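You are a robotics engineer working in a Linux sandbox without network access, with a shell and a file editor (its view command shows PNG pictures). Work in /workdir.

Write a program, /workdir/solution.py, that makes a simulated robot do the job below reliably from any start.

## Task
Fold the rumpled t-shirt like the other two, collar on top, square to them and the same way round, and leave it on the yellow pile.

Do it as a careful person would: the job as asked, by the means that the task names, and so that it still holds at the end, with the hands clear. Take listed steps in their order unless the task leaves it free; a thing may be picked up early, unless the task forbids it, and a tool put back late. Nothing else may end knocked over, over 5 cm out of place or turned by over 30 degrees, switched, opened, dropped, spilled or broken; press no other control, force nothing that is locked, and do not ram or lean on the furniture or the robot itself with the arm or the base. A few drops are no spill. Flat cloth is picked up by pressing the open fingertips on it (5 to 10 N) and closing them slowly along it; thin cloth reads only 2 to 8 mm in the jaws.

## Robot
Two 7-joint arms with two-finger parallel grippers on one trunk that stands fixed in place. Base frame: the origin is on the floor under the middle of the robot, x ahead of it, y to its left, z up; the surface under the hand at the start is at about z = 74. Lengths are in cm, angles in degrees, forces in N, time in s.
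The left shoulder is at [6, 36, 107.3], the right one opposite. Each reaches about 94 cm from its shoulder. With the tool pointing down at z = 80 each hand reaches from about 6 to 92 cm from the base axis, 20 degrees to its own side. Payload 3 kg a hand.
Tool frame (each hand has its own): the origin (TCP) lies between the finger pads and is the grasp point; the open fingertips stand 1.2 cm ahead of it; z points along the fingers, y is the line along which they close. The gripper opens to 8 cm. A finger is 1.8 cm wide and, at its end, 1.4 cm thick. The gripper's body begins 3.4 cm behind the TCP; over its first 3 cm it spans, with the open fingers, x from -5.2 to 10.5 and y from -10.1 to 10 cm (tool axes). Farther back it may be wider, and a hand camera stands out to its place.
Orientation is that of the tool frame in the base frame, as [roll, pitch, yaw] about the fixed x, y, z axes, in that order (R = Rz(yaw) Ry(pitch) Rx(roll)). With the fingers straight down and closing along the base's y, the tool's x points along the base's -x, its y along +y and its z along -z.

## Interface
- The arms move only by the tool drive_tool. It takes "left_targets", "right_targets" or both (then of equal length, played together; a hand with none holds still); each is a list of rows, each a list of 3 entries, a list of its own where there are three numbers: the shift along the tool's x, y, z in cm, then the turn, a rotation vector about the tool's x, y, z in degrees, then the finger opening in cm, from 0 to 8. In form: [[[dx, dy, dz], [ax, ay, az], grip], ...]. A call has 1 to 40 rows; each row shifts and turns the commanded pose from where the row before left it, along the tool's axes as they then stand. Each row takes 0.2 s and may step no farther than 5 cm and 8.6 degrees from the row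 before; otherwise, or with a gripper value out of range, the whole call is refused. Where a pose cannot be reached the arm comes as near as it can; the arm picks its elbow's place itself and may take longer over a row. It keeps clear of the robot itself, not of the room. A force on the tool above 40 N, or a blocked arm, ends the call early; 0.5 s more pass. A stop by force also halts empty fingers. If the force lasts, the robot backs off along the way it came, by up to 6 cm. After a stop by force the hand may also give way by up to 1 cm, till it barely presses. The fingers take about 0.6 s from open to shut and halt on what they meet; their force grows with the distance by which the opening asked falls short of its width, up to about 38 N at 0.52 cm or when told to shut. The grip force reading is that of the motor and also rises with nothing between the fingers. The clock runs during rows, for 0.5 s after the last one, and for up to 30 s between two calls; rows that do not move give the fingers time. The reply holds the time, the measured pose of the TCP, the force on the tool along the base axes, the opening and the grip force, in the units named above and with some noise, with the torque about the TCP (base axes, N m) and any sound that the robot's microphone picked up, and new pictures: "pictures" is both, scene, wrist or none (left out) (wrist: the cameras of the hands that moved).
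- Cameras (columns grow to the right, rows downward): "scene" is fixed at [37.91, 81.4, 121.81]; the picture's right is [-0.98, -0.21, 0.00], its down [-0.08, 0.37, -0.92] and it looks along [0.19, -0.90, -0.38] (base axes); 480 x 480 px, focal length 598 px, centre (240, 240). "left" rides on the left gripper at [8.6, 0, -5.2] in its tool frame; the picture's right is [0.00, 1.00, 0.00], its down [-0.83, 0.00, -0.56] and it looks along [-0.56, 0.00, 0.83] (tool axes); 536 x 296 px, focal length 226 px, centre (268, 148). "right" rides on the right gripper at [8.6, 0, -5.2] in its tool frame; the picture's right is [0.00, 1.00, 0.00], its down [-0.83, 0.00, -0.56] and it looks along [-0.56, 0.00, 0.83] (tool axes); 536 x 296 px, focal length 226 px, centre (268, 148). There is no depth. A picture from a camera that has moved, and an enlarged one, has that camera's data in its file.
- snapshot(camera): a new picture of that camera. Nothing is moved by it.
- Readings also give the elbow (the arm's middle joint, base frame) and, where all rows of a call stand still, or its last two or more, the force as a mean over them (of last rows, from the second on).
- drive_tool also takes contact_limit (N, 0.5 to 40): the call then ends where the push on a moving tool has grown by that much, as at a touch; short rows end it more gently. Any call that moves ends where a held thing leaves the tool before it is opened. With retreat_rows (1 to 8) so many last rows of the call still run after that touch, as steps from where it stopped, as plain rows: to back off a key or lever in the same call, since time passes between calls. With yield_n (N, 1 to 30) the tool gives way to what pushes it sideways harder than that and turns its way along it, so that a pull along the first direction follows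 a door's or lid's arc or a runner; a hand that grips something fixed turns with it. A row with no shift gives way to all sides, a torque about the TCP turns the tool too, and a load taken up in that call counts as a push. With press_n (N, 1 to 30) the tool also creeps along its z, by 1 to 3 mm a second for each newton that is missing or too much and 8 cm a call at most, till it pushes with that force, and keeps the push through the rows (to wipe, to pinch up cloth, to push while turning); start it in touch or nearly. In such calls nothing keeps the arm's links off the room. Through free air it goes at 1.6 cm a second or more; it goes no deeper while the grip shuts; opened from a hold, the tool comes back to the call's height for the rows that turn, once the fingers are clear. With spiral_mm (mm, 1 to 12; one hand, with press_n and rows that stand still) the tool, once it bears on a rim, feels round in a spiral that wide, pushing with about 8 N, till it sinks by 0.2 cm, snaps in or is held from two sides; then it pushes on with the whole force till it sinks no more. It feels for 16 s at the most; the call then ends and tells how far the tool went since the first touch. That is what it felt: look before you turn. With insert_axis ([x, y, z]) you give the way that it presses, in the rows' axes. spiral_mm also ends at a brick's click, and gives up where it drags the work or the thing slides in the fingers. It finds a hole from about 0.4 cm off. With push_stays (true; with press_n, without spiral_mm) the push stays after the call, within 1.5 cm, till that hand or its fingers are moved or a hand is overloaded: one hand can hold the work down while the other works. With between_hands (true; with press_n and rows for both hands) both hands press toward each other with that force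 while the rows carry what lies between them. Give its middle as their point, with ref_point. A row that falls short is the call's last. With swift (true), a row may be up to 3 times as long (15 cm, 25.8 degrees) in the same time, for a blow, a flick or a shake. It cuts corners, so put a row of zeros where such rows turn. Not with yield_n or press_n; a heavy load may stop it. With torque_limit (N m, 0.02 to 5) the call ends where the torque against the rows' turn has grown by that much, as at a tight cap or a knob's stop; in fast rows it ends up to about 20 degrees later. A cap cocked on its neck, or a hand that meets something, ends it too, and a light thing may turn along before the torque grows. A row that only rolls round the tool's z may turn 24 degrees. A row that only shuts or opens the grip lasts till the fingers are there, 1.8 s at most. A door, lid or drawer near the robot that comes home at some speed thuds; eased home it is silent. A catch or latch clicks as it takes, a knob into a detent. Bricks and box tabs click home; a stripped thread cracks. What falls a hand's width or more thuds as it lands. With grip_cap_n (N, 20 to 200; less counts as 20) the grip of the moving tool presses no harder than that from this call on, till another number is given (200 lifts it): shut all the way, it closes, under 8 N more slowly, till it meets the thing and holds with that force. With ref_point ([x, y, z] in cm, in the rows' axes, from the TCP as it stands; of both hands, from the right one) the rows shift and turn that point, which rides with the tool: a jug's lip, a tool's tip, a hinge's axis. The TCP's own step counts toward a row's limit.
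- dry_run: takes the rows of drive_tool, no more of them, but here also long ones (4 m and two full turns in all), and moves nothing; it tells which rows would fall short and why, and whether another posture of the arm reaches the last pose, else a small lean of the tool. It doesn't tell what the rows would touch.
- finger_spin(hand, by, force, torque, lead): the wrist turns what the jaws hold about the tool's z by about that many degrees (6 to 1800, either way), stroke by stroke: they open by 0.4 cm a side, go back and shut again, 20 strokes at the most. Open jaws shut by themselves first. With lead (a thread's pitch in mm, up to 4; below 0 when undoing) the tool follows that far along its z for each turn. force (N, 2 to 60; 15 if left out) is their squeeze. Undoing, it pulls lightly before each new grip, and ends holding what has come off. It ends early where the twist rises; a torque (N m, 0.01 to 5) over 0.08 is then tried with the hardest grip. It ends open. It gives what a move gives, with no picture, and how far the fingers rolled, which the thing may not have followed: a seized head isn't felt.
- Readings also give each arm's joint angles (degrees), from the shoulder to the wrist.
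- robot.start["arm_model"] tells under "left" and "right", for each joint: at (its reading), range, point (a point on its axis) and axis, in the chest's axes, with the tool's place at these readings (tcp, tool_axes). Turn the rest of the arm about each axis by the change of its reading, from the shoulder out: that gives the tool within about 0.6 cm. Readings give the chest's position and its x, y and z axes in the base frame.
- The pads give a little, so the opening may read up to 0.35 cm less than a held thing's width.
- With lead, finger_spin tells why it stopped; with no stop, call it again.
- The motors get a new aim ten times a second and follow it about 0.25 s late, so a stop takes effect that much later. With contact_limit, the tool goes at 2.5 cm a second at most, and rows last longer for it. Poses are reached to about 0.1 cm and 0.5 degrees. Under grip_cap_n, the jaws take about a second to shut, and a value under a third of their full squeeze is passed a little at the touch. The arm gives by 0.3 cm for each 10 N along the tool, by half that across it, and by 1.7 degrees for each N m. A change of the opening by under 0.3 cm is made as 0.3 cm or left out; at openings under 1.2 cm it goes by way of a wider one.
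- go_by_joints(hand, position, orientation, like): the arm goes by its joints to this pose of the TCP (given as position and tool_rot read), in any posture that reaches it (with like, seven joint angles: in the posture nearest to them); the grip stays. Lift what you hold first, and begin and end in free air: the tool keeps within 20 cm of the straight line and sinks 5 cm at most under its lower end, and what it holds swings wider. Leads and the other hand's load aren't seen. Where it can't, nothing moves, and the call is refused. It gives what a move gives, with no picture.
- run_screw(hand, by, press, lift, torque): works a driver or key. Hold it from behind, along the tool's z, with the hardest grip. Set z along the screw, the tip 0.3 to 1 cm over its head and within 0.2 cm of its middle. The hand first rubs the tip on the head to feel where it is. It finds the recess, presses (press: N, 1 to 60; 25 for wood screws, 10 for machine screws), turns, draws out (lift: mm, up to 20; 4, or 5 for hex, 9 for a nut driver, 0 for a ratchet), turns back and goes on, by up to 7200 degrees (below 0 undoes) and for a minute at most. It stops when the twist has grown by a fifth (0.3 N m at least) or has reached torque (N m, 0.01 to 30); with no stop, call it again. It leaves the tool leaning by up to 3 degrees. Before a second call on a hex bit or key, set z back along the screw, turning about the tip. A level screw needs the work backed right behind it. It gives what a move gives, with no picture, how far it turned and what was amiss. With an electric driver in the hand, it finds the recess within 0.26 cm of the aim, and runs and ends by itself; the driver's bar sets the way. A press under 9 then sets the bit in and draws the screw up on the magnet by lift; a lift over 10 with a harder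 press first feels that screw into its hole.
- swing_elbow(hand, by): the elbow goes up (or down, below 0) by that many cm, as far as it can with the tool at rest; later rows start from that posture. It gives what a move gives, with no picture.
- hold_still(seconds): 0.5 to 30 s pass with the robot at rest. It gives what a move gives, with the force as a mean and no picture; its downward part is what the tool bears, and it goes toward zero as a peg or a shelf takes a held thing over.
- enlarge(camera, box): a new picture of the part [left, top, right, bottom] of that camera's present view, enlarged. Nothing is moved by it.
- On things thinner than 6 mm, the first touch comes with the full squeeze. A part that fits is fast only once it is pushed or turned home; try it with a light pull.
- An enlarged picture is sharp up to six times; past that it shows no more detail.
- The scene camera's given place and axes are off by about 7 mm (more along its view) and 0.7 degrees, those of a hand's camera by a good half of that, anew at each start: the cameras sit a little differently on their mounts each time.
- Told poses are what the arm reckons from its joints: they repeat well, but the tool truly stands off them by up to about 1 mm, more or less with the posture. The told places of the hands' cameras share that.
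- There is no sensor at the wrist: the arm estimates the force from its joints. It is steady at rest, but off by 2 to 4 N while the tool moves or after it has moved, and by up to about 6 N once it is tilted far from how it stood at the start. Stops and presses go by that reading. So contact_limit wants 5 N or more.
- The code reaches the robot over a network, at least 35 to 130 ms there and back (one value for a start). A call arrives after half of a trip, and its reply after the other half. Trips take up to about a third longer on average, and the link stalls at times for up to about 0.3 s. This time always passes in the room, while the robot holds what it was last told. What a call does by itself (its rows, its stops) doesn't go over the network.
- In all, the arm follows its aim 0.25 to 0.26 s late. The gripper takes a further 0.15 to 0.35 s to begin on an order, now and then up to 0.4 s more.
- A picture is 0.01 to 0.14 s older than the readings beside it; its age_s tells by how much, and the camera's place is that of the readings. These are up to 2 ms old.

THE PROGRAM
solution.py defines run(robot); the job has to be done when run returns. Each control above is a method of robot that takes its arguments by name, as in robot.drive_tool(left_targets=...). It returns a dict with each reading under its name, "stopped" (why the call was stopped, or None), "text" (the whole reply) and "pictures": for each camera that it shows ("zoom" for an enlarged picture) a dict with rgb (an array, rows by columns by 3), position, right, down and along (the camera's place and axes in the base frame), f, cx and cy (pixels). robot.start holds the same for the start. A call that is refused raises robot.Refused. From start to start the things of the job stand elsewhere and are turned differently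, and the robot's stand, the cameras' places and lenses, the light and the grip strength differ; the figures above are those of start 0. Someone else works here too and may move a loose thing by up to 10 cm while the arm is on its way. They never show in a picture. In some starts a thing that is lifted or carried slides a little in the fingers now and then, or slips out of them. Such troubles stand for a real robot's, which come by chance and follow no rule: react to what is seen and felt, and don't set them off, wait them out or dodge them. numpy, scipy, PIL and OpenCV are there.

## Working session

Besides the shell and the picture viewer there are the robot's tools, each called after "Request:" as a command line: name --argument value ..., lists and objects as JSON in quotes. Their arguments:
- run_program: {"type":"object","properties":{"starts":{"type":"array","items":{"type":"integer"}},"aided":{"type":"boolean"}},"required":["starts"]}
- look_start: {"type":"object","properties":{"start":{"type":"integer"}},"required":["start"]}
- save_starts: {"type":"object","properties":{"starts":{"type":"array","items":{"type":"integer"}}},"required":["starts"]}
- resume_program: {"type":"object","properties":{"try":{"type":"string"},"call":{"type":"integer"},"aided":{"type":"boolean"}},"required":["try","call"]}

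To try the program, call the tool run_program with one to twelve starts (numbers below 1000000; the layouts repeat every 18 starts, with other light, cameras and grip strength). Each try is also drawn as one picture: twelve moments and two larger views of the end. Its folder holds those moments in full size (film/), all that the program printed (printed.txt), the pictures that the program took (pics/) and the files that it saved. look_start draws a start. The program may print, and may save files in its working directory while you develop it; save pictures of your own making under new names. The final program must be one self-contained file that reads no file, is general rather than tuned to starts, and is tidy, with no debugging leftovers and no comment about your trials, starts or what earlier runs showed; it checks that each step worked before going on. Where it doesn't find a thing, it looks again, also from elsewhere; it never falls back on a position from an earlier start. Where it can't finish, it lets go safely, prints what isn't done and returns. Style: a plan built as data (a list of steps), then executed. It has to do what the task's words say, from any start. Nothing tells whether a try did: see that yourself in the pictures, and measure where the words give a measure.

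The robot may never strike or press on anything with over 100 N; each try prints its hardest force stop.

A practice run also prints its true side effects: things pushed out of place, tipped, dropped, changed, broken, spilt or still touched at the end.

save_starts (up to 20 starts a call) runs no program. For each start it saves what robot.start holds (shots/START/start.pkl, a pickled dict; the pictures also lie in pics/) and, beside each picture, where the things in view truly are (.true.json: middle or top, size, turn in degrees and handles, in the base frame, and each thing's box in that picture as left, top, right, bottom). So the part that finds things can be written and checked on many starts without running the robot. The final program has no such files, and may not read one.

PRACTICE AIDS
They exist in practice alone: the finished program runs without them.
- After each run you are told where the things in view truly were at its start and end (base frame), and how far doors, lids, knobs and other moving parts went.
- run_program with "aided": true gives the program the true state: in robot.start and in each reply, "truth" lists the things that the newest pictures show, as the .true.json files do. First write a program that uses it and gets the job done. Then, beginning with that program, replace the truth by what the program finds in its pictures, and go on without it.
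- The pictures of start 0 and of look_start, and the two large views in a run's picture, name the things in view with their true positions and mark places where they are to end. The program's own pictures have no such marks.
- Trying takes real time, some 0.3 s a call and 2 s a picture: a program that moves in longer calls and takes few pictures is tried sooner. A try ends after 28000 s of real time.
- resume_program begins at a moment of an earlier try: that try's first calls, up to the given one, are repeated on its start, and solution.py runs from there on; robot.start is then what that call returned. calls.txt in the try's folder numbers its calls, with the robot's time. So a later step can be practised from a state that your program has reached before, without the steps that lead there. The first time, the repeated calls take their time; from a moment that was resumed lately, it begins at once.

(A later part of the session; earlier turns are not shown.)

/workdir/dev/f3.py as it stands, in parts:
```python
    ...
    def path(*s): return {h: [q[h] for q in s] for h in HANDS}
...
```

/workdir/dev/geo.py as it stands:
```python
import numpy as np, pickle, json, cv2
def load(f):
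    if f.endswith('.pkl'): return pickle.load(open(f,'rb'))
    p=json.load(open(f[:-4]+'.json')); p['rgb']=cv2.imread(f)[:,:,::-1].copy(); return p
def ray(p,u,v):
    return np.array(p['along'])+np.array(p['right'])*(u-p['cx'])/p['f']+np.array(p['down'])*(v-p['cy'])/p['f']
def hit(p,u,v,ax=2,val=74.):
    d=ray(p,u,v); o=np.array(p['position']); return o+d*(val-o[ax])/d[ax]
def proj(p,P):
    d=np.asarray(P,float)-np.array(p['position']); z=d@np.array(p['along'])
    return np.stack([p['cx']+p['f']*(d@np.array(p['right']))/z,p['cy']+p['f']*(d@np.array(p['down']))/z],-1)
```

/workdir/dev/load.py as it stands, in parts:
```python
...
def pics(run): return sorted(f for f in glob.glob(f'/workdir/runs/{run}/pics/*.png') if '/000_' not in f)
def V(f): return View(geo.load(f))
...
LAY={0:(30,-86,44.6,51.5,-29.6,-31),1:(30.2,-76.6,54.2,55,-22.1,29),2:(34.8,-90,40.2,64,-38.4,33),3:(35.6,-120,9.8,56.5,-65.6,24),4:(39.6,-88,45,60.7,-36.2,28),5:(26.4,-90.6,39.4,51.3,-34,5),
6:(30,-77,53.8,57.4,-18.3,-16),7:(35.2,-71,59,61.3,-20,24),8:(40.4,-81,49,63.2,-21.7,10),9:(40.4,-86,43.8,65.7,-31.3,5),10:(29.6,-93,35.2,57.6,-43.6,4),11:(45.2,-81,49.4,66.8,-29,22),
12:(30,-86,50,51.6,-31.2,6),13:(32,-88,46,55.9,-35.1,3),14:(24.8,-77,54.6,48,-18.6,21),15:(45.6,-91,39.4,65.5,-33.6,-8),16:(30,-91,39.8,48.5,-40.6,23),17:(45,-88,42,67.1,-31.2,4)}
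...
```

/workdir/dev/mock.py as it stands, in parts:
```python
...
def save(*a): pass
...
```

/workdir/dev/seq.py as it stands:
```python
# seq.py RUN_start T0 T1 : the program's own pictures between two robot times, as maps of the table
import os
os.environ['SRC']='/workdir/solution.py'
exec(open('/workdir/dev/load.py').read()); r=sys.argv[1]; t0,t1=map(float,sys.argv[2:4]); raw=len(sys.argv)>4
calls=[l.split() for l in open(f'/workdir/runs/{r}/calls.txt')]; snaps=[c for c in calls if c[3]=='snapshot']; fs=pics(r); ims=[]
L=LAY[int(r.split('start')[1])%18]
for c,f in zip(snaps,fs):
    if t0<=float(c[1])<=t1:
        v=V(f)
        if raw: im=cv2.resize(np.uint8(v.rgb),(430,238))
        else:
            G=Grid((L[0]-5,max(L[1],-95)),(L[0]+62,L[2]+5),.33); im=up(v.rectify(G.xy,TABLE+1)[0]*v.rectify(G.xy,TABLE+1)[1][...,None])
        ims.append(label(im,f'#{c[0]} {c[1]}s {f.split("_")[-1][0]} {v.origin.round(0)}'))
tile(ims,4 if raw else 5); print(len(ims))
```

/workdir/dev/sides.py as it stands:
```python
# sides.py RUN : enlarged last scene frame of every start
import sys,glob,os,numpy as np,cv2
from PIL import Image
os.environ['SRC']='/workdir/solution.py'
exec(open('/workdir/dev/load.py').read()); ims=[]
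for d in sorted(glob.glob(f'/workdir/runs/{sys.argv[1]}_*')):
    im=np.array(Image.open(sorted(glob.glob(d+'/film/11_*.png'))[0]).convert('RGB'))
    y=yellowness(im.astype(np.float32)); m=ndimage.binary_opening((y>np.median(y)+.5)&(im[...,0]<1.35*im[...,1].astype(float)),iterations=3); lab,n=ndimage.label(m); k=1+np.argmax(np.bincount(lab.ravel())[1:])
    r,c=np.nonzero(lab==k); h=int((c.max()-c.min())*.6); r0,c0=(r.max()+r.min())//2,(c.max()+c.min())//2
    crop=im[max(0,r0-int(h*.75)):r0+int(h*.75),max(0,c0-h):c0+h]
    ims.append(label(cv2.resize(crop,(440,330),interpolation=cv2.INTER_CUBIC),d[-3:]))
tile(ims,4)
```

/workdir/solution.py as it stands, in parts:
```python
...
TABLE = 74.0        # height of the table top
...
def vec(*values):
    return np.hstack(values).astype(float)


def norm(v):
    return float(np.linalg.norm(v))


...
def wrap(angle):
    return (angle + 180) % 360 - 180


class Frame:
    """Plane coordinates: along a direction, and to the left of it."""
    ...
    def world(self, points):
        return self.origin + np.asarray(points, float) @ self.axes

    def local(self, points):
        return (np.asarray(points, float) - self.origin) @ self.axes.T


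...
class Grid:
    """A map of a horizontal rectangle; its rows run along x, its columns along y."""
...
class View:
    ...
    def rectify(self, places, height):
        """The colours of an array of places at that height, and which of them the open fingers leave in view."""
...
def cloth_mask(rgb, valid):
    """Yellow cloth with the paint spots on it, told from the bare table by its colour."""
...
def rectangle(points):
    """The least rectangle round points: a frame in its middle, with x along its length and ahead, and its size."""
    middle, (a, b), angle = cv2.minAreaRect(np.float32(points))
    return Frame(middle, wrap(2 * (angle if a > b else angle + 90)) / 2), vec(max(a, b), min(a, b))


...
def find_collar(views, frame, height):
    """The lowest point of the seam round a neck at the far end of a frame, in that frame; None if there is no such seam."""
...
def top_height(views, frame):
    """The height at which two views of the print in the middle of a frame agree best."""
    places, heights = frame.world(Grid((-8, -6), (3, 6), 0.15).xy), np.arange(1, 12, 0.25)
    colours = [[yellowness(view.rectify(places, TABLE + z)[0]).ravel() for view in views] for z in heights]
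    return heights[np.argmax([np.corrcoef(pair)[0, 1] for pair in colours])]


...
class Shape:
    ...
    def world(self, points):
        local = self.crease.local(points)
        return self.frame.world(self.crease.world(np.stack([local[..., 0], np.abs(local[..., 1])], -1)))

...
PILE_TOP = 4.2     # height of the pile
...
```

View /workdir/view/n.png

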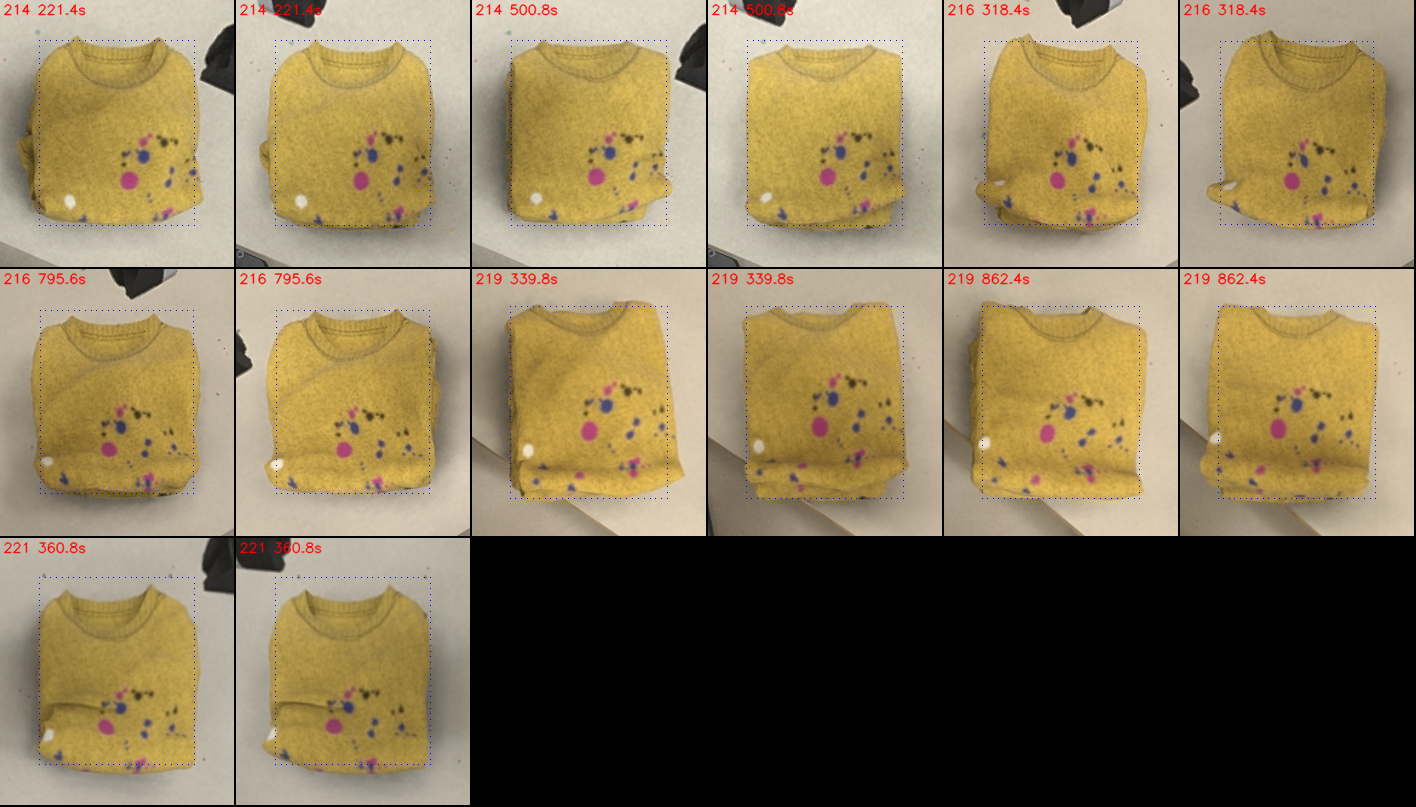

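View /workdir/view/m.png

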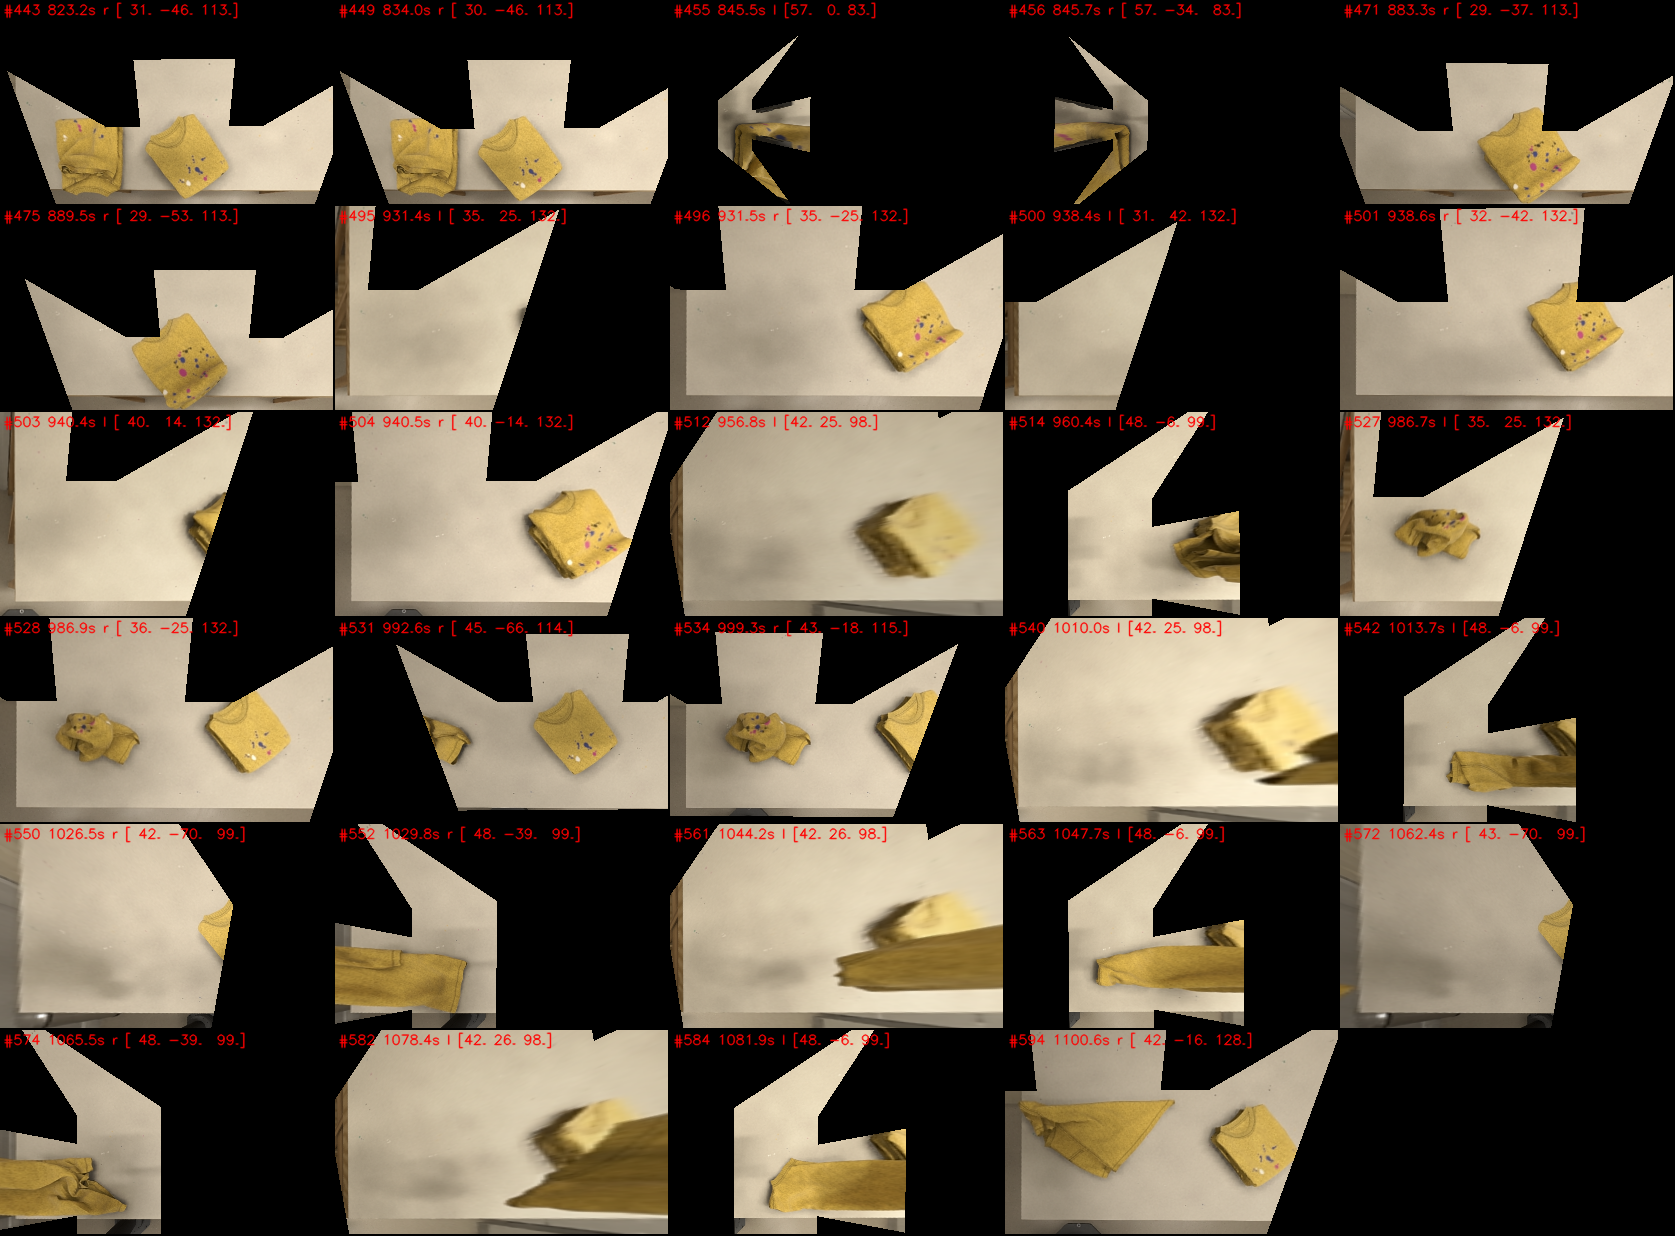

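```bash
cd /workdir && python3 dev/sides.py 044
```

```text
(no output)
```

View /workdir/view/m.png

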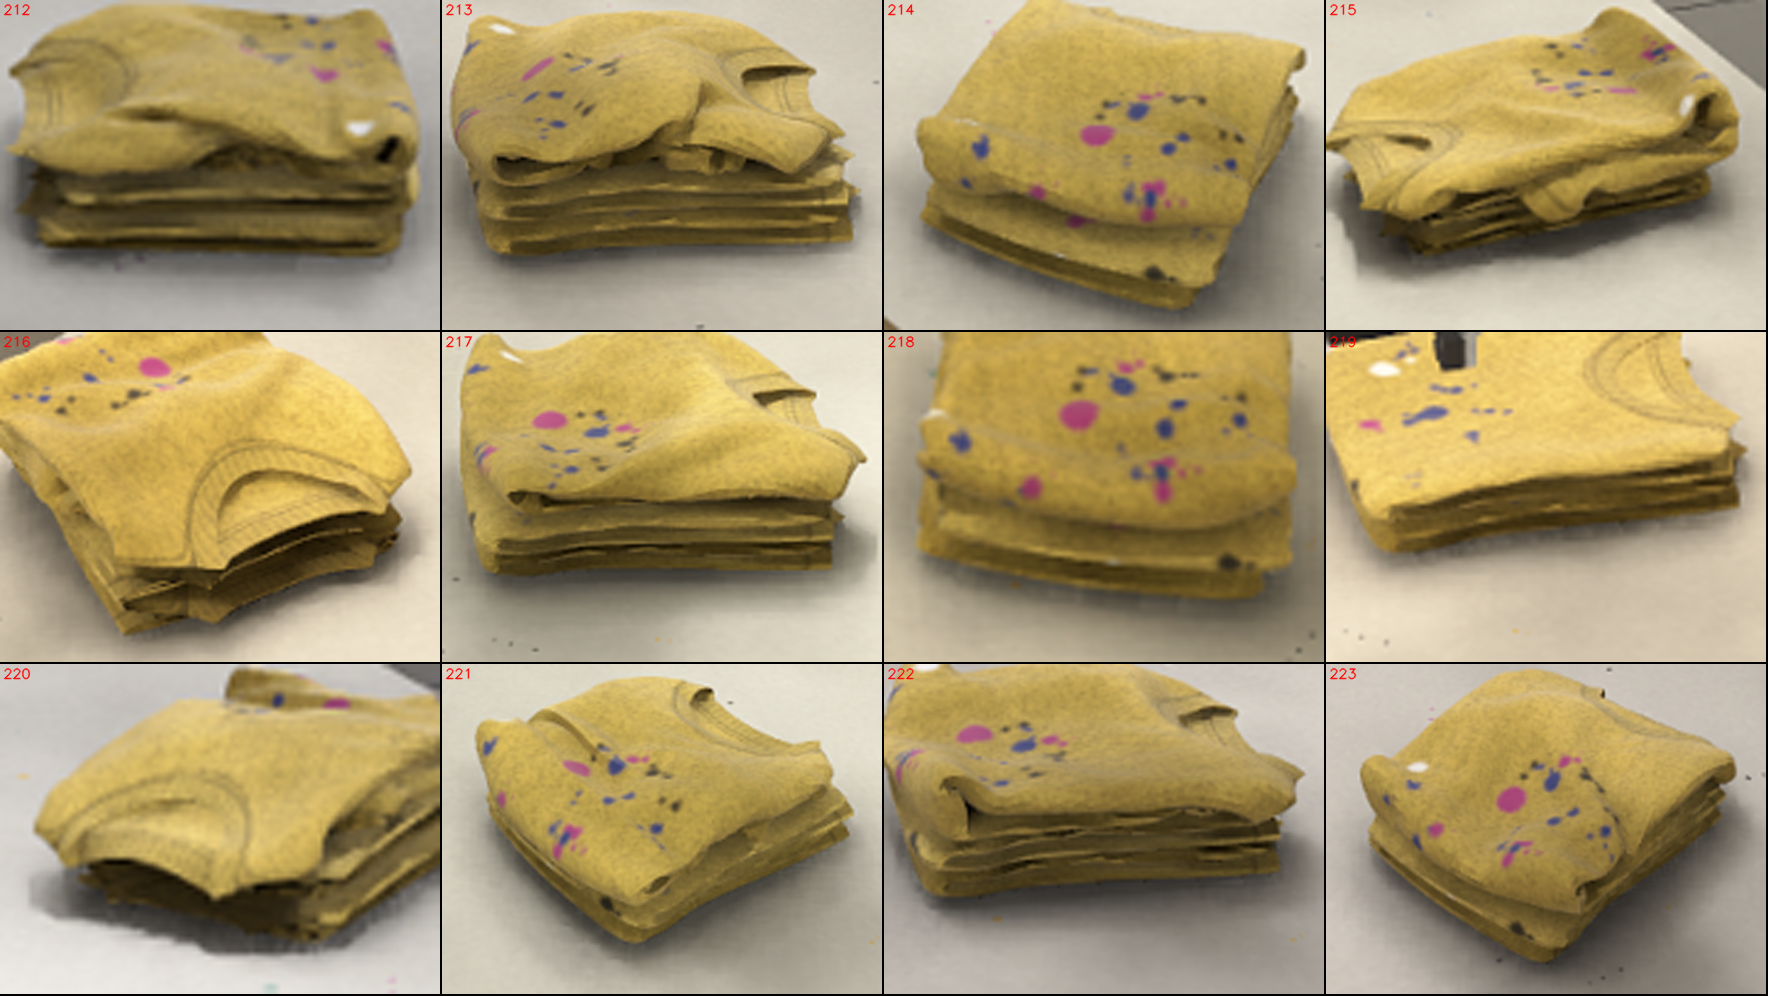

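```bash
cd /workdir && cat > dev/t22.py <<'EOF'
import os
os.environ['SRC']='/workdir/solution.py'
exec(open('/workdir/dev/load.py').read())
def blobs(view,z,L,cell=.15):
    G=Grid((L[0]-3,max(L[1],-100)),(L[0]+68,L[2]+3),cell); rgb,seen=view.rectify(G.xy,TABLE+z); seen&=(G.xy[...,0]>L[0]+.5)
    return [G.xy[k] for k in G.blobs(cloth_mask(rgb,seen),150)]
rows=[]
for d in sorted(glob.glob('/workdir/runs/04[34]_*')):
    r=os.path.basename(d); s=r.split('start')[1]; L=LAY[int(s)%18]
    calls=[l.split() for l in open(d+'/calls.txt')]; fs=pics(r); k=0; marks=[]
    for i,c in enumerate(calls):
        if c[3]=='snapshot': k+=1
        if c[3]=='hold_still' and calls[i+1][3]!='snapshot': marks.append((k,c[1]))
    for k,t in marks:
        bare=V(fs[k-3]); near=lambda bs,c:min(bs,key=lambda q:norm(q.mean(0)-c))
        frame,size=rectangle(near(blobs(bare,3,L),bare.origin[:2]+vec(14,0))); collar=find_collar([bare],frame,3.2)
        j=k-3
        while V(fs[j]).origin[2]<TABLE+43: j-=1
        pv=V(fs[j]); pts=near(blobs(pv,1.5,L),pv.origin[:2]+vec(14,0)); f,sz=rectangle(pts)
        if abs(f.axes[0][0])<.7: f,sz=Frame(f.origin,wrap(2*(f.angle+90))/2),sz[::-1]
        p=f.local(pts); a,b=np.percentile(p[np.abs(p[:,1])<8,0],[.3,99.7])
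        views=[V(x) for x in fs[k:k+2]]; col=find_collar(views,frame,PILE_TOP+2.5); top=top_height(views,frame)
        q=[frame.local(near(blobs(v,6.2,L),frame.origin)) for v in views]
        rear=np.mean([-x[:,0].min() for x in q]); front=np.max([x[:,0].max() for x in q])
        over=f.world((a,0))[0]-L[0]
        print(s,'L%d'%(int(s)%18),t,'pile %.1f packet %.1f gap to edge %.1f | collar %.1f (pile %.1f) rear %.1f front %.1f top %.1f'%(size[0],b-a,over,col[0],collar[0],rear,front,top))
        rows.append((int(s)>211,size[0],b-a,over,col[0],collar[0],rear,front,top))
np.save('/tmp/rows.npy',np.array(rows))
r='044_start219'; L=LAY[3]; calls=[l.split() for l in open(f'/workdir/runs/{r}/calls.txt')]; snaps=[c for c in calls if c[3]=='snapshot']
for c,f in zip(snaps,pics(r)):
    v=V(f)
    if 'right' in f and 110<v.origin[2]<116 and v.origin[1]<-42:
        fr,sz=rectangle(min(blobs(v,3,L),key=lambda q:norm(q.mean(0)-v.origin[:2]-vec(14,0)))); print(c[:2],fr.origin,'%.1f'%fr.angle,sz)
EOF
python3 dev/t22.py
```

```text
200 L2 279.3 pile 22.2 packet 22.2 gap to edge 3.3 | collar 5.9 (pile 4.6) rear 11.6 front 11.4 top 7.8
201 L3 330.2 pile 22.2 packet 19.5 gap to edge 0.6 | collar 5.0 (pile 4.4) rear 11.5 front 11.4 top 7.8
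202 L4 372.4 pile 22.3 packet 22.2 gap to edge 0.7 | collar 4.1 (pile 4.6) rear 12.7 front 12.1 top 6.5
202 L4 680.5 pile 22.3 packet 21.3 gap to edge 0.7 | collar 4.0 (pile 4.6) rear 13.3 front 9.9 top 7.5
203 L5 408.2 pile 22.7 packet 22.6 gap to edge 4.2 | collar 5.9 (pile 4.7) rear 12.9 front 11.6 top 7.8
204 L6 296.0 pile 21.9 packet 21.2 gap to edge 3.1 | collar 4.3 (pile 4.4) rear 11.6 front 11.1 top 7.8
204 L6 616.4 pile 21.9 packet 23.9 gap to edge 0.9 | collar 7.9 (pile 4.4) rear 11.8 front 11.1 top 5.8
204 L6 990.1 pile 22.0 packet 21.1 gap to edge 3.0 | collar 4.4 (pile 4.4) rear 11.7 front 10.6 top 6.8
205 L7 364.2 pile 21.9 packet 18.6 gap to edge 0.6 | collar 2.6 (pile 4.4) rear 12.2 front 9.3 top 6.2
205 L7 640.8 pile 21.8 packet 19.1 gap to edge 0.5 | collar 4.3 (pile 4.4) rear 12.2 front 10.6 top 6.0
205 L7 1014.1 pile 21.8 packet 18.8 gap to edge 0.6 | collar 2.3 (pile 4.4) rear 12.9 front 9.1 top 6.5
205 L7 1318.3 pile 21.9 packet 17.7 gap to edge 0.6 | collar 4.4 (pile 4.4) rear 12.1 front 10.3 top 6.0
206 L8 293.8 pile 21.8 packet 18.9 gap to edge 0.3 | collar 5.8 (pile 4.4) rear 11.3 front 11.4 top 6.8
207 L9 420.4 pile 22.1 packet 19.7 gap to edge 0.5 | collar 5.5 (pile 4.6) rear 11.7 front 10.3 top 7.2
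208 L10 271.5 pile 22.0 packet 22.7 gap to edge 5.4 | collar 5.3 (pile 4.4) rear 12.1 front 11.9 top 7.0
209 L11 393.8 pile 22.6 packet 16.4 gap to edge 0.5 | collar 6.2 (pile 4.7) rear 12.0 front 10.8 top 7.0
210 L12 230.4 pile 22.1 packet 21.7 gap to edge 7.4 | collar 4.6 (pile 4.4) rear 12.4 front 10.5 top 7.2
211 L13 241.2 pile 21.8 packet 22.0 gap to edge 10.7 | collar 4.1 (pile 4.4) rear 12.0 front 11.3 top 6.5
212 L14 383.0 pile 21.8 packet 21.4 gap to edge 7.9 | collar 5.0 (pile 4.4) rear 11.1 front 10.8 top 6.8
213 L15 263.8 pile 22.5 packet 16.3 gap to edge 0.6 | collar 4.7 (pile 4.6) rear 12.2 front 10.5 top 8.0
214 L16 221.4 pile 22.2 packet 21.0 gap to edge 2.8 | collar 5.2 (pile 4.4) rear 11.3 front 11.4 top 7.8
214 L16 500.8 pile 22.1 packet 21.5 gap to edge 0.9 | collar 6.4 (pile 4.6) rear 11.3 front 10.9 top 7.2
215 L17 243.4 pile 22.4 packet 16.5 gap to edge 0.6 | collar 4.9 (pile 4.6) rear 12.3 front 10.9 top 6.8
216 L0 318.4 pile 22.0 packet 20.8 gap to edge 2.3 | collar 5.0 (pile 4.4) rear 11.6 front 12.2 top 7.0
216 L0 795.6 pile 22.0 packet 21.3 gap to edge 2.9 | collar 4.9 (pile 4.4) rear 11.2 front 10.9 top 6.8
217 L1 223.9 pile 21.9 packet 21.5 gap to edge 3.4 | collar 5.9 (pile 4.4) rear 11.1 front 11.3 top 5.8
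218 L2 342.3 pile 21.7 packet 21.6 gap to edge 4.4 | collar 6.1 (pile 4.4) rear 11.2 front 11.0 top 6.5
219 L3 339.8 pile 23.0 packet 21.1 gap to edge 0.5 | collar 7.9 (pile 4.6) rear 11.6 front 12.0 top 8.8
219 L3 862.4 pile 23.0 packet 21.4 gap to edge 0.6 | collar 7.1 (pile 4.6) rear 11.8 front 11.9 top 8.2
220 L4 517.0 pile 22.1 packet 21.6 gap to edge 1.6 | collar 6.4 (pile 4.4) rear 11.2 front 11.0 top 7.8
221 L5 360.8 pile 22.4 packet 21.2 gap to edge 3.0 | collar 3.5 (pile 4.6) rear 12.3 front 10.1 top 8.2
222 L6 372.6 pile 21.9 packet 21.7 gap to edge 1.3 | collar 5.2 (pile 4.4) rear 11.7 front 10.7 top 6.0
223 L7 419.3 pile 22.3 packet 22.1 gap to edge 1.2 | collar 7.0 (pile 4.6) rear 11.4 front 11.2 top 7.0
['7', '9.3'] [ 57.1 -66.7] 26.6 [22.9 19.2]
['151', '287.0'] [ 57.  -66.7] 26.2 [22.9 19.1]
['158', '306.9'] [ 48.5 -50.4] 30.5 [23.  18.9]
['164', '320.4'] [ 45.8 -46.8] 33.7 [23.  18.9]
['183', '354.5'] [ 47.1 -46.1] 36.5 [25.7 20.9]
['224', '433.6'] [ 58.6 -65.6] 32.0 [22.9 19. ]
['275', '516.8'] [ 58.6 -65.7] 33.0 [23.  18.9]
['436', '800.5'] [ 58.7 -65.7] 33.1 [23.  18.9]
['443', '823.2'] [ 45.7 -46.9] 36.9 [23.  18.9]
['449', '834.0'] [ 44.8 -46.3] 39.6 [23.  18.9]
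['475', '889.5'] [ 45.5 -45.3] 35.8 [25.2 22.1]
['531', '992.6'] [ 59.6 -64.7] 39.2 [23.1 18.9]
```

```bash
cd /workdir && show(){ awk -v a=$2 -v b=$3 '$2>=a&&$2<=b{printf "%s:%s:%s  ", $1,$2,substr($4,1,5)}' runs/044_start$1/calls.txt; echo; echo; }; show 213 0 60; show 221 255 373; show 218 225 354; ls runs/044_start221/film runs/044_start218/film; python3 dev/seq.py 044_start221 265 350 raw; cp view/m.png view/n.png; python3 dev/seq.py 044_start218 240 335 raw
```

```text
1:2.1:drive  2:2.2:snaps  3:2.3:snaps  4:4.9:drive  5:5.0:snaps  6:8.2:drive  7:8.3:snaps  8:10.2:drive  9:12.5:drive  10:14.9:drive  11:16.1:drive  12:17.0:drive  13:17.7:drive  14:19.3:drive  15:21.1:drive  16:23.0:drive  17:25.8:drive  18:25.8:snaps  19:25.9:snaps  20:28.0:drive  21:28.1:snaps  22:30.7:drive  23:30.8:snaps  24:32.7:drive  25:34.9:drive  26:37.4:drive  27:40.8:drive  28:41.8:hold_  29:41.9:snaps  30:45.7:drive  31:45.8:snaps  32:47.8:drive  33:49.2:drive  34:51.7:drive  35:54.1:drive  36:55.0:drive  37:57.2:drive  38:58.3:hold_  39:58.4:snaps  

146:257.6:drive  147:257.6:snaps  148:259.1:drive  149:260.6:drive  150:263.1:drive  151:264.9:drive  152:267.6:drive  153:267.7:snaps  154:268.4:drive  155:269.9:drive  156:273.0:drive  157:275.3:drive  158:276.5:drive  159:277.7:drive  160:279.6:drive  161:280.7:drive  162:281.9:drive  163:283.3:drive  164:286.1:drive  165:286.2:snaps  166:288.7:drive  167:288.8:snaps  168:288.8:snaps  169:289.8:drive  170:291.3:drive  171:292.9:drive  172:295.4:drive  173:300.1:drive  174:301.6:drive  175:302.8:drive  176:304.9:drive  177:306.7:drive  178:307.5:drive  179:310.7:drive  180:311.4:drive  181:312.4:drive  182:313.1:drive  183:314.4:drive  184:315.2:drive  185:316.6:drive  186:317.4:drive  187:318.4:drive  188:319.1:drive  189:319.9:drive  190:320.7:drive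  191:322.0:drive  192:322.8:drive  193:324.1:drive  194:324.9:drive  195:325.9:drive  196:326.6:drive  197:333.3:go_by  198:334.0:drive  199:338.9:go_by  200:339.7:drive  201:339.8:snaps  202:342.0:drive  203:343.6:go_by  204:343.7:snaps  205:346.2:drive  206:346.3:snaps  207:346.3:snaps  208:347.2:drive  209:349.1:drive  210:350.9:drive  211:353.2:drive  212:355.2:drive  213:358.4:drive  214:359.2:swing  215:360.8:hold_  216:364.1:drive  217:365.3:drive  218:366.5:drive  219:368.9:drive  220:370.7:go_by  221:370.7:snaps  222:372.9:drive  223:373.0:snaps  

131:226.4:drive  132:227.5:drive  133:228.9:drive  134:231.7:drive  135:232.9:drive  136:234.0:drive  137:235.9:drive  138:238.9:drive  139:238.9:snaps  140:241.4:drive  141:244.5:drive  142:244.5:snaps  143:246.1:drive  144:247.5:drive  145:249.9:drive  146:251.6:drive  147:254.7:drive  148:254.7:snaps  149:255.5:drive  150:256.9:drive  151:260.1:drive  152:262.3:drive  153:263.6:drive  154:265.1:drive  155:268.0:drive  156:269.2:drive  157:270.5:drive  158:271.9:drive  159:275.1:drive  160:275.2:snaps  161:277.8:drive  162:277.8:snaps  163:277.9:snaps  164:278.7:drive  165:280.1:drive  166:281.6:drive  167:284.2:drive  168:288.9:drive  169:290.1:drive  170:295.6:drive  171:297.3:drive  172:299.7:drive  173:302.0:go_by  174:305.0:go_by  175:305.1:snaps  176:307.9:drive  177:307.9:snaps  178:310.6:drive  179:311.4:drive  180:312.3:drive  181:313.2:drive  182:314.1:drive  183:315.6:drive  184:317.1:drive  185:318.1:drive  186:319.3:drive  187:320.6:drive  188:322.7:drive  189:322.8:snaps  190:324.9:drive  191:325.0:snaps  192:327.4:drive  193:327.4:snaps  194:327.5:snaps  195:328.2:drive  196:330.1:drive  197:331.9:drive  198:334.5:drive  199:337.0:drive  200:339.7:drive  201:340.8:swing  202:342.3:hold_  203:345.4:drive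  204:347.6:drive  205:348.9:drive  206:352.3:drive  207:352.3:snaps  208:353.9:drive  209:354.0:snaps  

runs/044_start218/film:
00_0s.png
01_28s.png
02_47s.png
03_71s.png
04_89s.png
05_113s.png
06_136s.png
07_174s.png
08_204s.png
09_255s.png
10_300s.png
11_354s.png

runs/044_start221/film:
00_0s.png
01_24s.png
02_43s.png
03_68s.png
04_89s.png
05_107s.png
06_140s.png
07_166s.png
08_209s.png
09_261s.png
10_307s.png
11_373s.png
8
11
```

View /workdir/view/n.png

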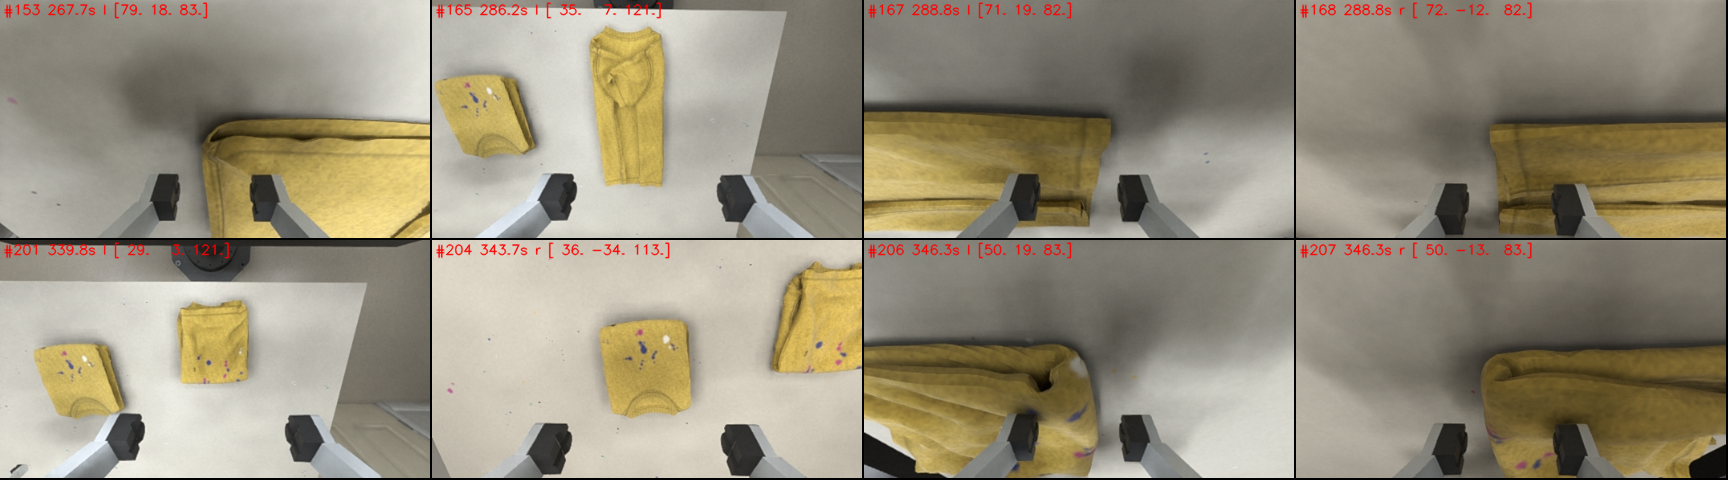

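View /workdir/view/m.png

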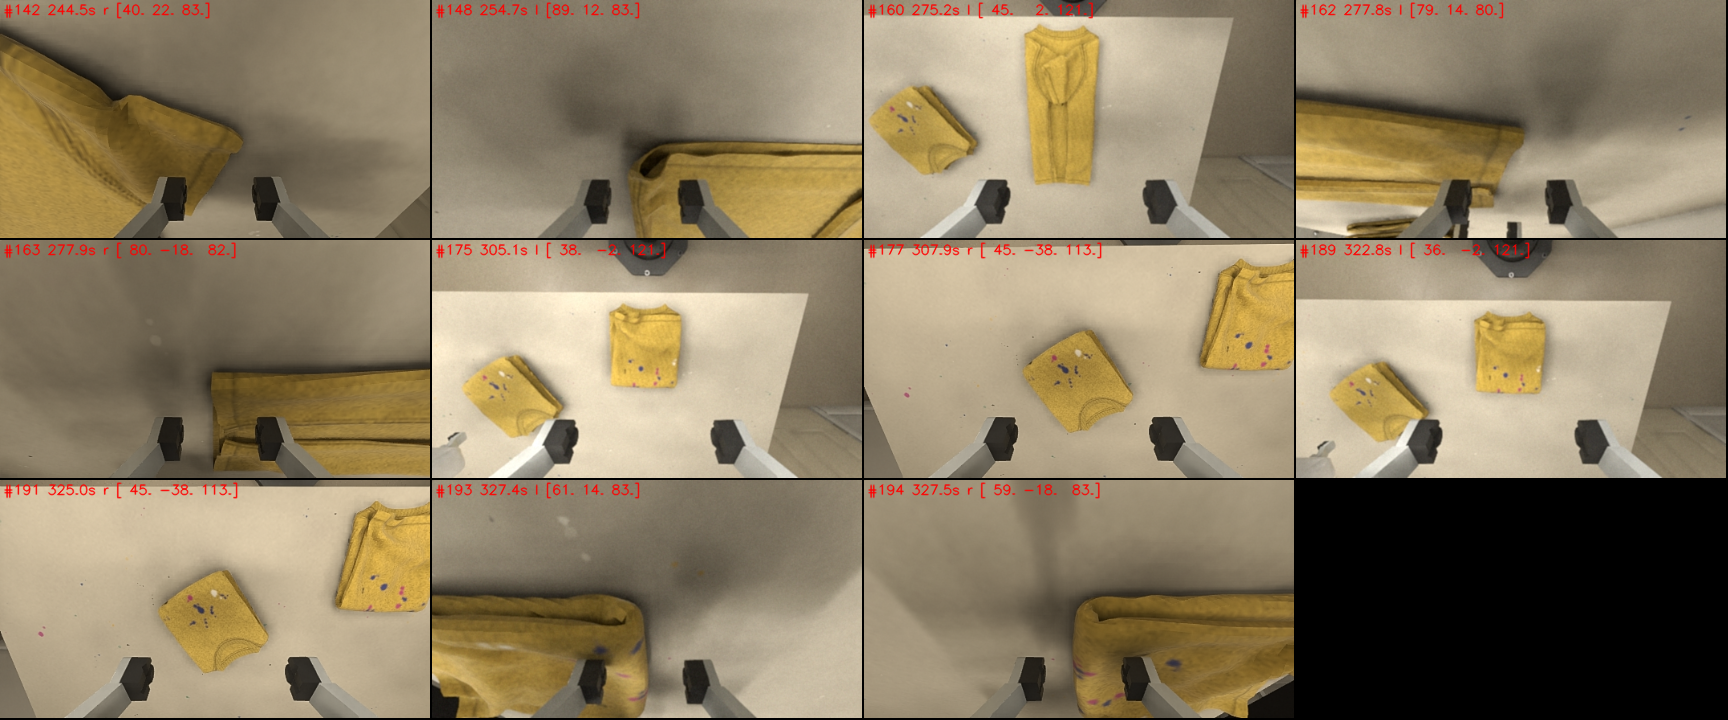

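```bash
cd /workdir && python3 -c "
from PIL import Image
a=[Image.open(f).convert('RGB') for f in ('runs/044_start221/film/10_307s.png','runs/044_start218/film/10_300s.png')]
W=Image.new('RGB',(sum(i.width for i in a),max(i.height for i in a))); x=0
for i in a: W.paste(i,(x,0)); x+=i.width
W.save('view/m.png'); print(W.size)"; cat dev/hooks.py; cat dev/build.sh; cat dev/e21.py; sed -n 1,200p dev/ghost.py | head -90
```

```text
(1280, 400)

import time, pickle, traceback
np.set_printoptions(precision=1, suppress=True)
PAR = {}
_LOG = open("log.txt", "w"); _T0 = time.time(); _N = [0]
def log(*a):
    print(*[("%.2f" % x if isinstance(x, float) else x) for x in a], file=_LOG, flush=True)
def note(job, tag):
    L = job.arms.state
    log("  ", tag, "#%d" % _N[0], "t", L["clock"], *[f"{h[0]} {L[h+'_position']} Fz{L[h+'_force'][2]} w{L[h+'_grip_width']} g{L[h+'_finger_force']}" for h in HANDS])
_call = Arms.call
def _logged(self, control, **k):
    r = _call(self, control, **k); _N[0] += 1
    ex = [l for l in r["text"].split("\n") if ("reach" in l or "stopped" in l or "left the" in l or "sound" in l) and "as much as was asked" not in l]
    if ex: log("   !!", "#%d" % _N[0], ex)
    tr = None
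    for t in r.get("truth") or []:
        if "own_corners" in t and r["pictures"]:
            tr = t; log("   TRUE #%d" % _N[0], t["own_corners"], "neck", t["neck"], "open", t["lies_open"], "top", t["top_z"])
    for c, p in r["pictures"].items():
        pickle.dump({**p, "truth": r.get("truth"), "state": {k: v for k, v in self.state.items() if k.startswith(("left", "right", "clock"))}}, open("p%03d_%s.pkl" % (_N[0], c), "wb"))
    return r
Arms.call = _logged
def extra_look(job):
    for c in ("left", "right", "scene"): job.arms.call("snapshot", camera=c)
def save(job, name="job"):
    pickle.dump({k: (("F", v.origin, v.angle) if isinstance(v, Frame) else v) for k, v in job.__dict__.items() if k not in ("arms", "sight")}, open(name + ".pkl", "wb"))
def restore(job, path):
    job.sight = None
    job.__dict__.update({k: (Frame(*v[1:]) if isinstance(v, tuple) and isinstance(v[0], str) else v) for k, v in pickle.load(open(path, "rb")).items()})
    return job
def true_shirt(job):
    for t in job.arms.state.get("truth") or []:
        if "own_corners" in t: return np.array(t["own_corners"])
import sys
def peek(job, tag, *hands):
    for h in hands:
        job.arms.call("snapshot", camera=h); log("GLIMPSE #%d" % _N[0], tag, h)
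#!/bin/bash
cd /workdir; cat src/*.py dev/hooks.py "$@" > solution.py; python3 -m py_compile solution.py && date

_run = run
def run(robot):
    global SETBACKS
    SETBACKS = 8
    PAR.update(until=420)
    try:
        _run(robot)
    except Exception:
        log(traceback.format_exc())
# real arms 8 cm above the table, painted scene
SC={}
def disc(c,r): return np.array([c+r*heading(a)*(1+.15*np.sin(a/20)) for a in range(0,360,15)])
def rect(f,u0,u1,w): return f.world([[u0,w],[u1,w],[u1,-w],[u0,-w]])
SC['spots']=[]; SC['top']=[]
class Robot:
    class Refused(Exception): pass
    def __init__(s):
        s.p={'left':vec(59,31,107),'right':vec(61,-21,110)}; s.r={h:tool() for h in HANDS}; s.w={h:8. for h in HANDS}; s.t=0; s.start=s.reply(); s.worst=0
    def reply(s,stopped=None,pics={}):
        d={'clock':s.t,'stopped':stopped,'text':'','pictures':pics}
        for h in HANDS: d.update({h+'_position':list(s.p[h]),h+'_tool_rot':list(s.r[h].as_euler('xyz',degrees=True)),h+'_grip_width':max(s.w[h],.3),h+'_finger_force':30,h+'_force':[0,0,0]})
        return d
    def drive_tool(s,left_targets=None,right_targets=None,swift=False,contact_limit=None,**k):
        T={h:t for h,t in zip(HANDS,(left_targets,right_targets)) if t}; s.t+=.5; over={}
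        for i in range(len(next(iter(T.values())))):
            s.t+=.2
            for h in T:
                sh,tu,g=T[h][i]; m=3 if swift else 1
                assert norm(sh)<=5*m and norm(tu)<=8.6*m and 0<=g<=8,(sh,tu,g)
                s.p[h]=s.p[h]+s.r[h].apply(sh); s.r[h]=s.r[h]*Rotation.from_rotvec(tu,degrees=True); s.w[h]=g
                st=stretch(h,s.p[h],s.r[h]); yw=abs(yaw_of(h,s.p[h],s.r[h])-easy_yaw(h,s.p[h]))
                if st>72 or yw>160: over[h]=max(over.get(h,(0,)),(round(st,1),round(yw),tuple(s.p[h].round())))
                top=s.p[h]-s.r[h].apply([0,0,29])
                if top[2]>134 and top[0]>L[0]+38: over['shelf']=top
                if contact_limit and s.p[h][2]<TABLE+1.7: s.p[h][2]=TABLE+1.7; return s.reply('touch')
            if norm(s.p['left']-s.p['right'])<12: over['near']=norm(s.p['left']-s.p['right'])
        if over: print('   OVER',[f.name for f in traceback.extract_stack()[3:-1]],over)
        return s.reply()
    def hold_still(s,seconds): s.t+=seconds; return s.reply()
    def snapshot(s,camera):
        if camera=='scene': return s.reply()
        r=s.r[camera]; pic=dict(position=s.p[camera]+r.apply([8.6,0,-5.2]),right=r.apply([0,1,0]),down=r.apply([-.83,0,-.56]),along=r.apply([-.56,0,.83]),f=226,cx=268,cy=148,rgb=np.zeros((296,536,3)))
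        v=View(pic); rays=v.rays(np.stack(np.meshgrid(np.arange(536),np.arange(296)),-1).astype(float)); G=Grid((-20,-150),(140,120),.15)
        def at(z): return v.origin[:2]+rays[...,:2]*((z-v.origin[2])/np.minimum(rays[...,2:],-1e-3))
        q=at(TABLE); im=np.where(((q[...,0]>L[0])&(q[...,1]>L[1])&(q[...,1]<L[2]))[...,None],200.,90.)*np.ones(3)
        for z,polys,col in ((.5,SC['polys'],(220,180,60)),(.5,SC['spots'],(230,230,230)),(2,[rect(PILE,-10.9,10.9,9.1)],(220,180,60)),(4,[rect(PILE,-10.9,10.9,9.1)]+SC['top'],(220,180,60))):
            if polys: a=G.sample(np.any([G.fill(p) for p in polys],0).astype(np.float32),at(TABLE+z))[...,None]; im=im*(1-a)+a*np.array(col)
        pic['rgb']=im.astype(np.uint8); return s.reply(pics={camera:pic})
import traceback
def wrapm(name,before=None,after=None):
    f=getattr(Job,name)
    def g(self,*a,**k):
        if before: before(self,*a,**k)
        r=f(self,*a,**k)
        if after: after(self,*a,**k)
        return r
    setattr(Job,name,g)
    for i,s in enumerate(PLAN): PLAN[i]=tuple(g if x is f else x for x in s)
def hanging_length(*a): return 48.
def put(shape,face):
    SC['shape']=shape; SC['face']=face
    G=Grid((0,-100),(110,90),.2); SC['polys']=[G.outline(shape.layers(G.xy).max(0)>0)]
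    SC['spots']=[disc(shape.frame.world(p),1) for p in ((22,2),(18,-3),(25,-4))] if face else []
def low(j,holder): SC['polys']=[disc(vec(max(j.near+13,46),j.spot(17)+4*SIDE[holder]),7)]
def diag(j,*a):
    put(Shape(vec(min(j.near+36,78)-10.7,j.middle[1]-14,45.6,46,4.6)),False); SC['face0']=PAR['face0']
def laid(j,holds,turn):
    f=j.laying_frame(holds,turn); up=holds.up; ang=f.angle-bearing(up); face=SC.pop('face0',SC['face'])
    right=(holds.sideways[1]>0)==face     # left hand on the wearer's right
    mirror=np.sign(heading(turn*np.copysign(90,holds.turn)+90)@f.axes[1])
    if up[0]: face=(right==(mirror>0))==(up[0]>0); o=f.world((0,0)) if up[0]>0 else f.world((42.3,0))
    else: ang=f.angle+90*holds.sideways[0]; o=f.world((25.4,0))
    put(Shape(vec(o,ang)),face)
def fold1(j): put(Shape(vec(SC['shape'].frame.origin,SC['shape'].frame.angle,180*(j.first>0),-FOLD)),False)
def fold2(j): SC['polys']=[rect(SC['shape'].frame,0,42,9.3)]
def half(j): SC['polys']=[rect(SC['shape'].frame,20,43,9.3)]
def onpile(j): SC['polys']=[]; SC['top']=[rect(PILE,-11,11,9.3)]
wrapm('take_lowest_point',low); wrapm('lay_out',None,diag); wrapm('lay',None,laid); wrapm('fold_first_side',None,fold1); wrapm('fold_second_side',None,fold2); wrapm('fold_in_half',None,half); wrapm('lay_on_pile',None,onpile)

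LIFT=6.0
_stretch=stretch
def stretch(h,p,r): return max(_stretch(h,p,r),_stretch(h,p+vec(0,0,LIFT),r))
_J=open('joints.txt','w')
class Ghost(Robot):
    def __init__(s,real):
        s.real=real; s.Refused=real.Refused; s.w={h:8. for h in HANDS}; s.p={}; s.r={}; s.sync(real.start); s.start=s.reply()
    def reply(s,*a,**k): return {**{h+'_joint angles':s.last[h+'_joint angles'] for h in HANDS},**Robot.reply(s,*a,**k)}
    def swing_elbow(s,**k):
        a=s.last[k['hand']+'_joint angles']; r=s.real.swing_elbow(**k); t=s.t; s.sync(r); log('   by joints: swing',k['hand'],a[:3],r[k['hand']+'_joint angles'][:3],s.t-t); return s.reply(r['stopped'])
    def go_by_joints(s,position,**k):
        r=s.real.go_by_joints(position=list(vec(position)+vec(0,0,LIFT)),**k); s.sync(r); log('   by joints',k['hand'],r[k['hand']+'_joint angles']); return s.reply(r['stopped'])
    def sync(s,r):
        s.t=r['clock']
        s.last=r
        for h in HANDS: s.p[h]=vec(r[h+'_position'])-vec(0,0,LIFT); s.r[h]=Rotation.from_euler('xyz',r[h+'_tool_rot'],degrees=True)
    def drive_tool(s,contact_limit=None,**k):
        if contact_limit:
            h='left' if 'left_targets' in k else 'right'
            k={h+'_targets':[[list(s.r[h].inv().apply([0,0,min(0,TABLE+1.7-s.p[h][2])])),[0,0,0],s.w[h]]]}
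```

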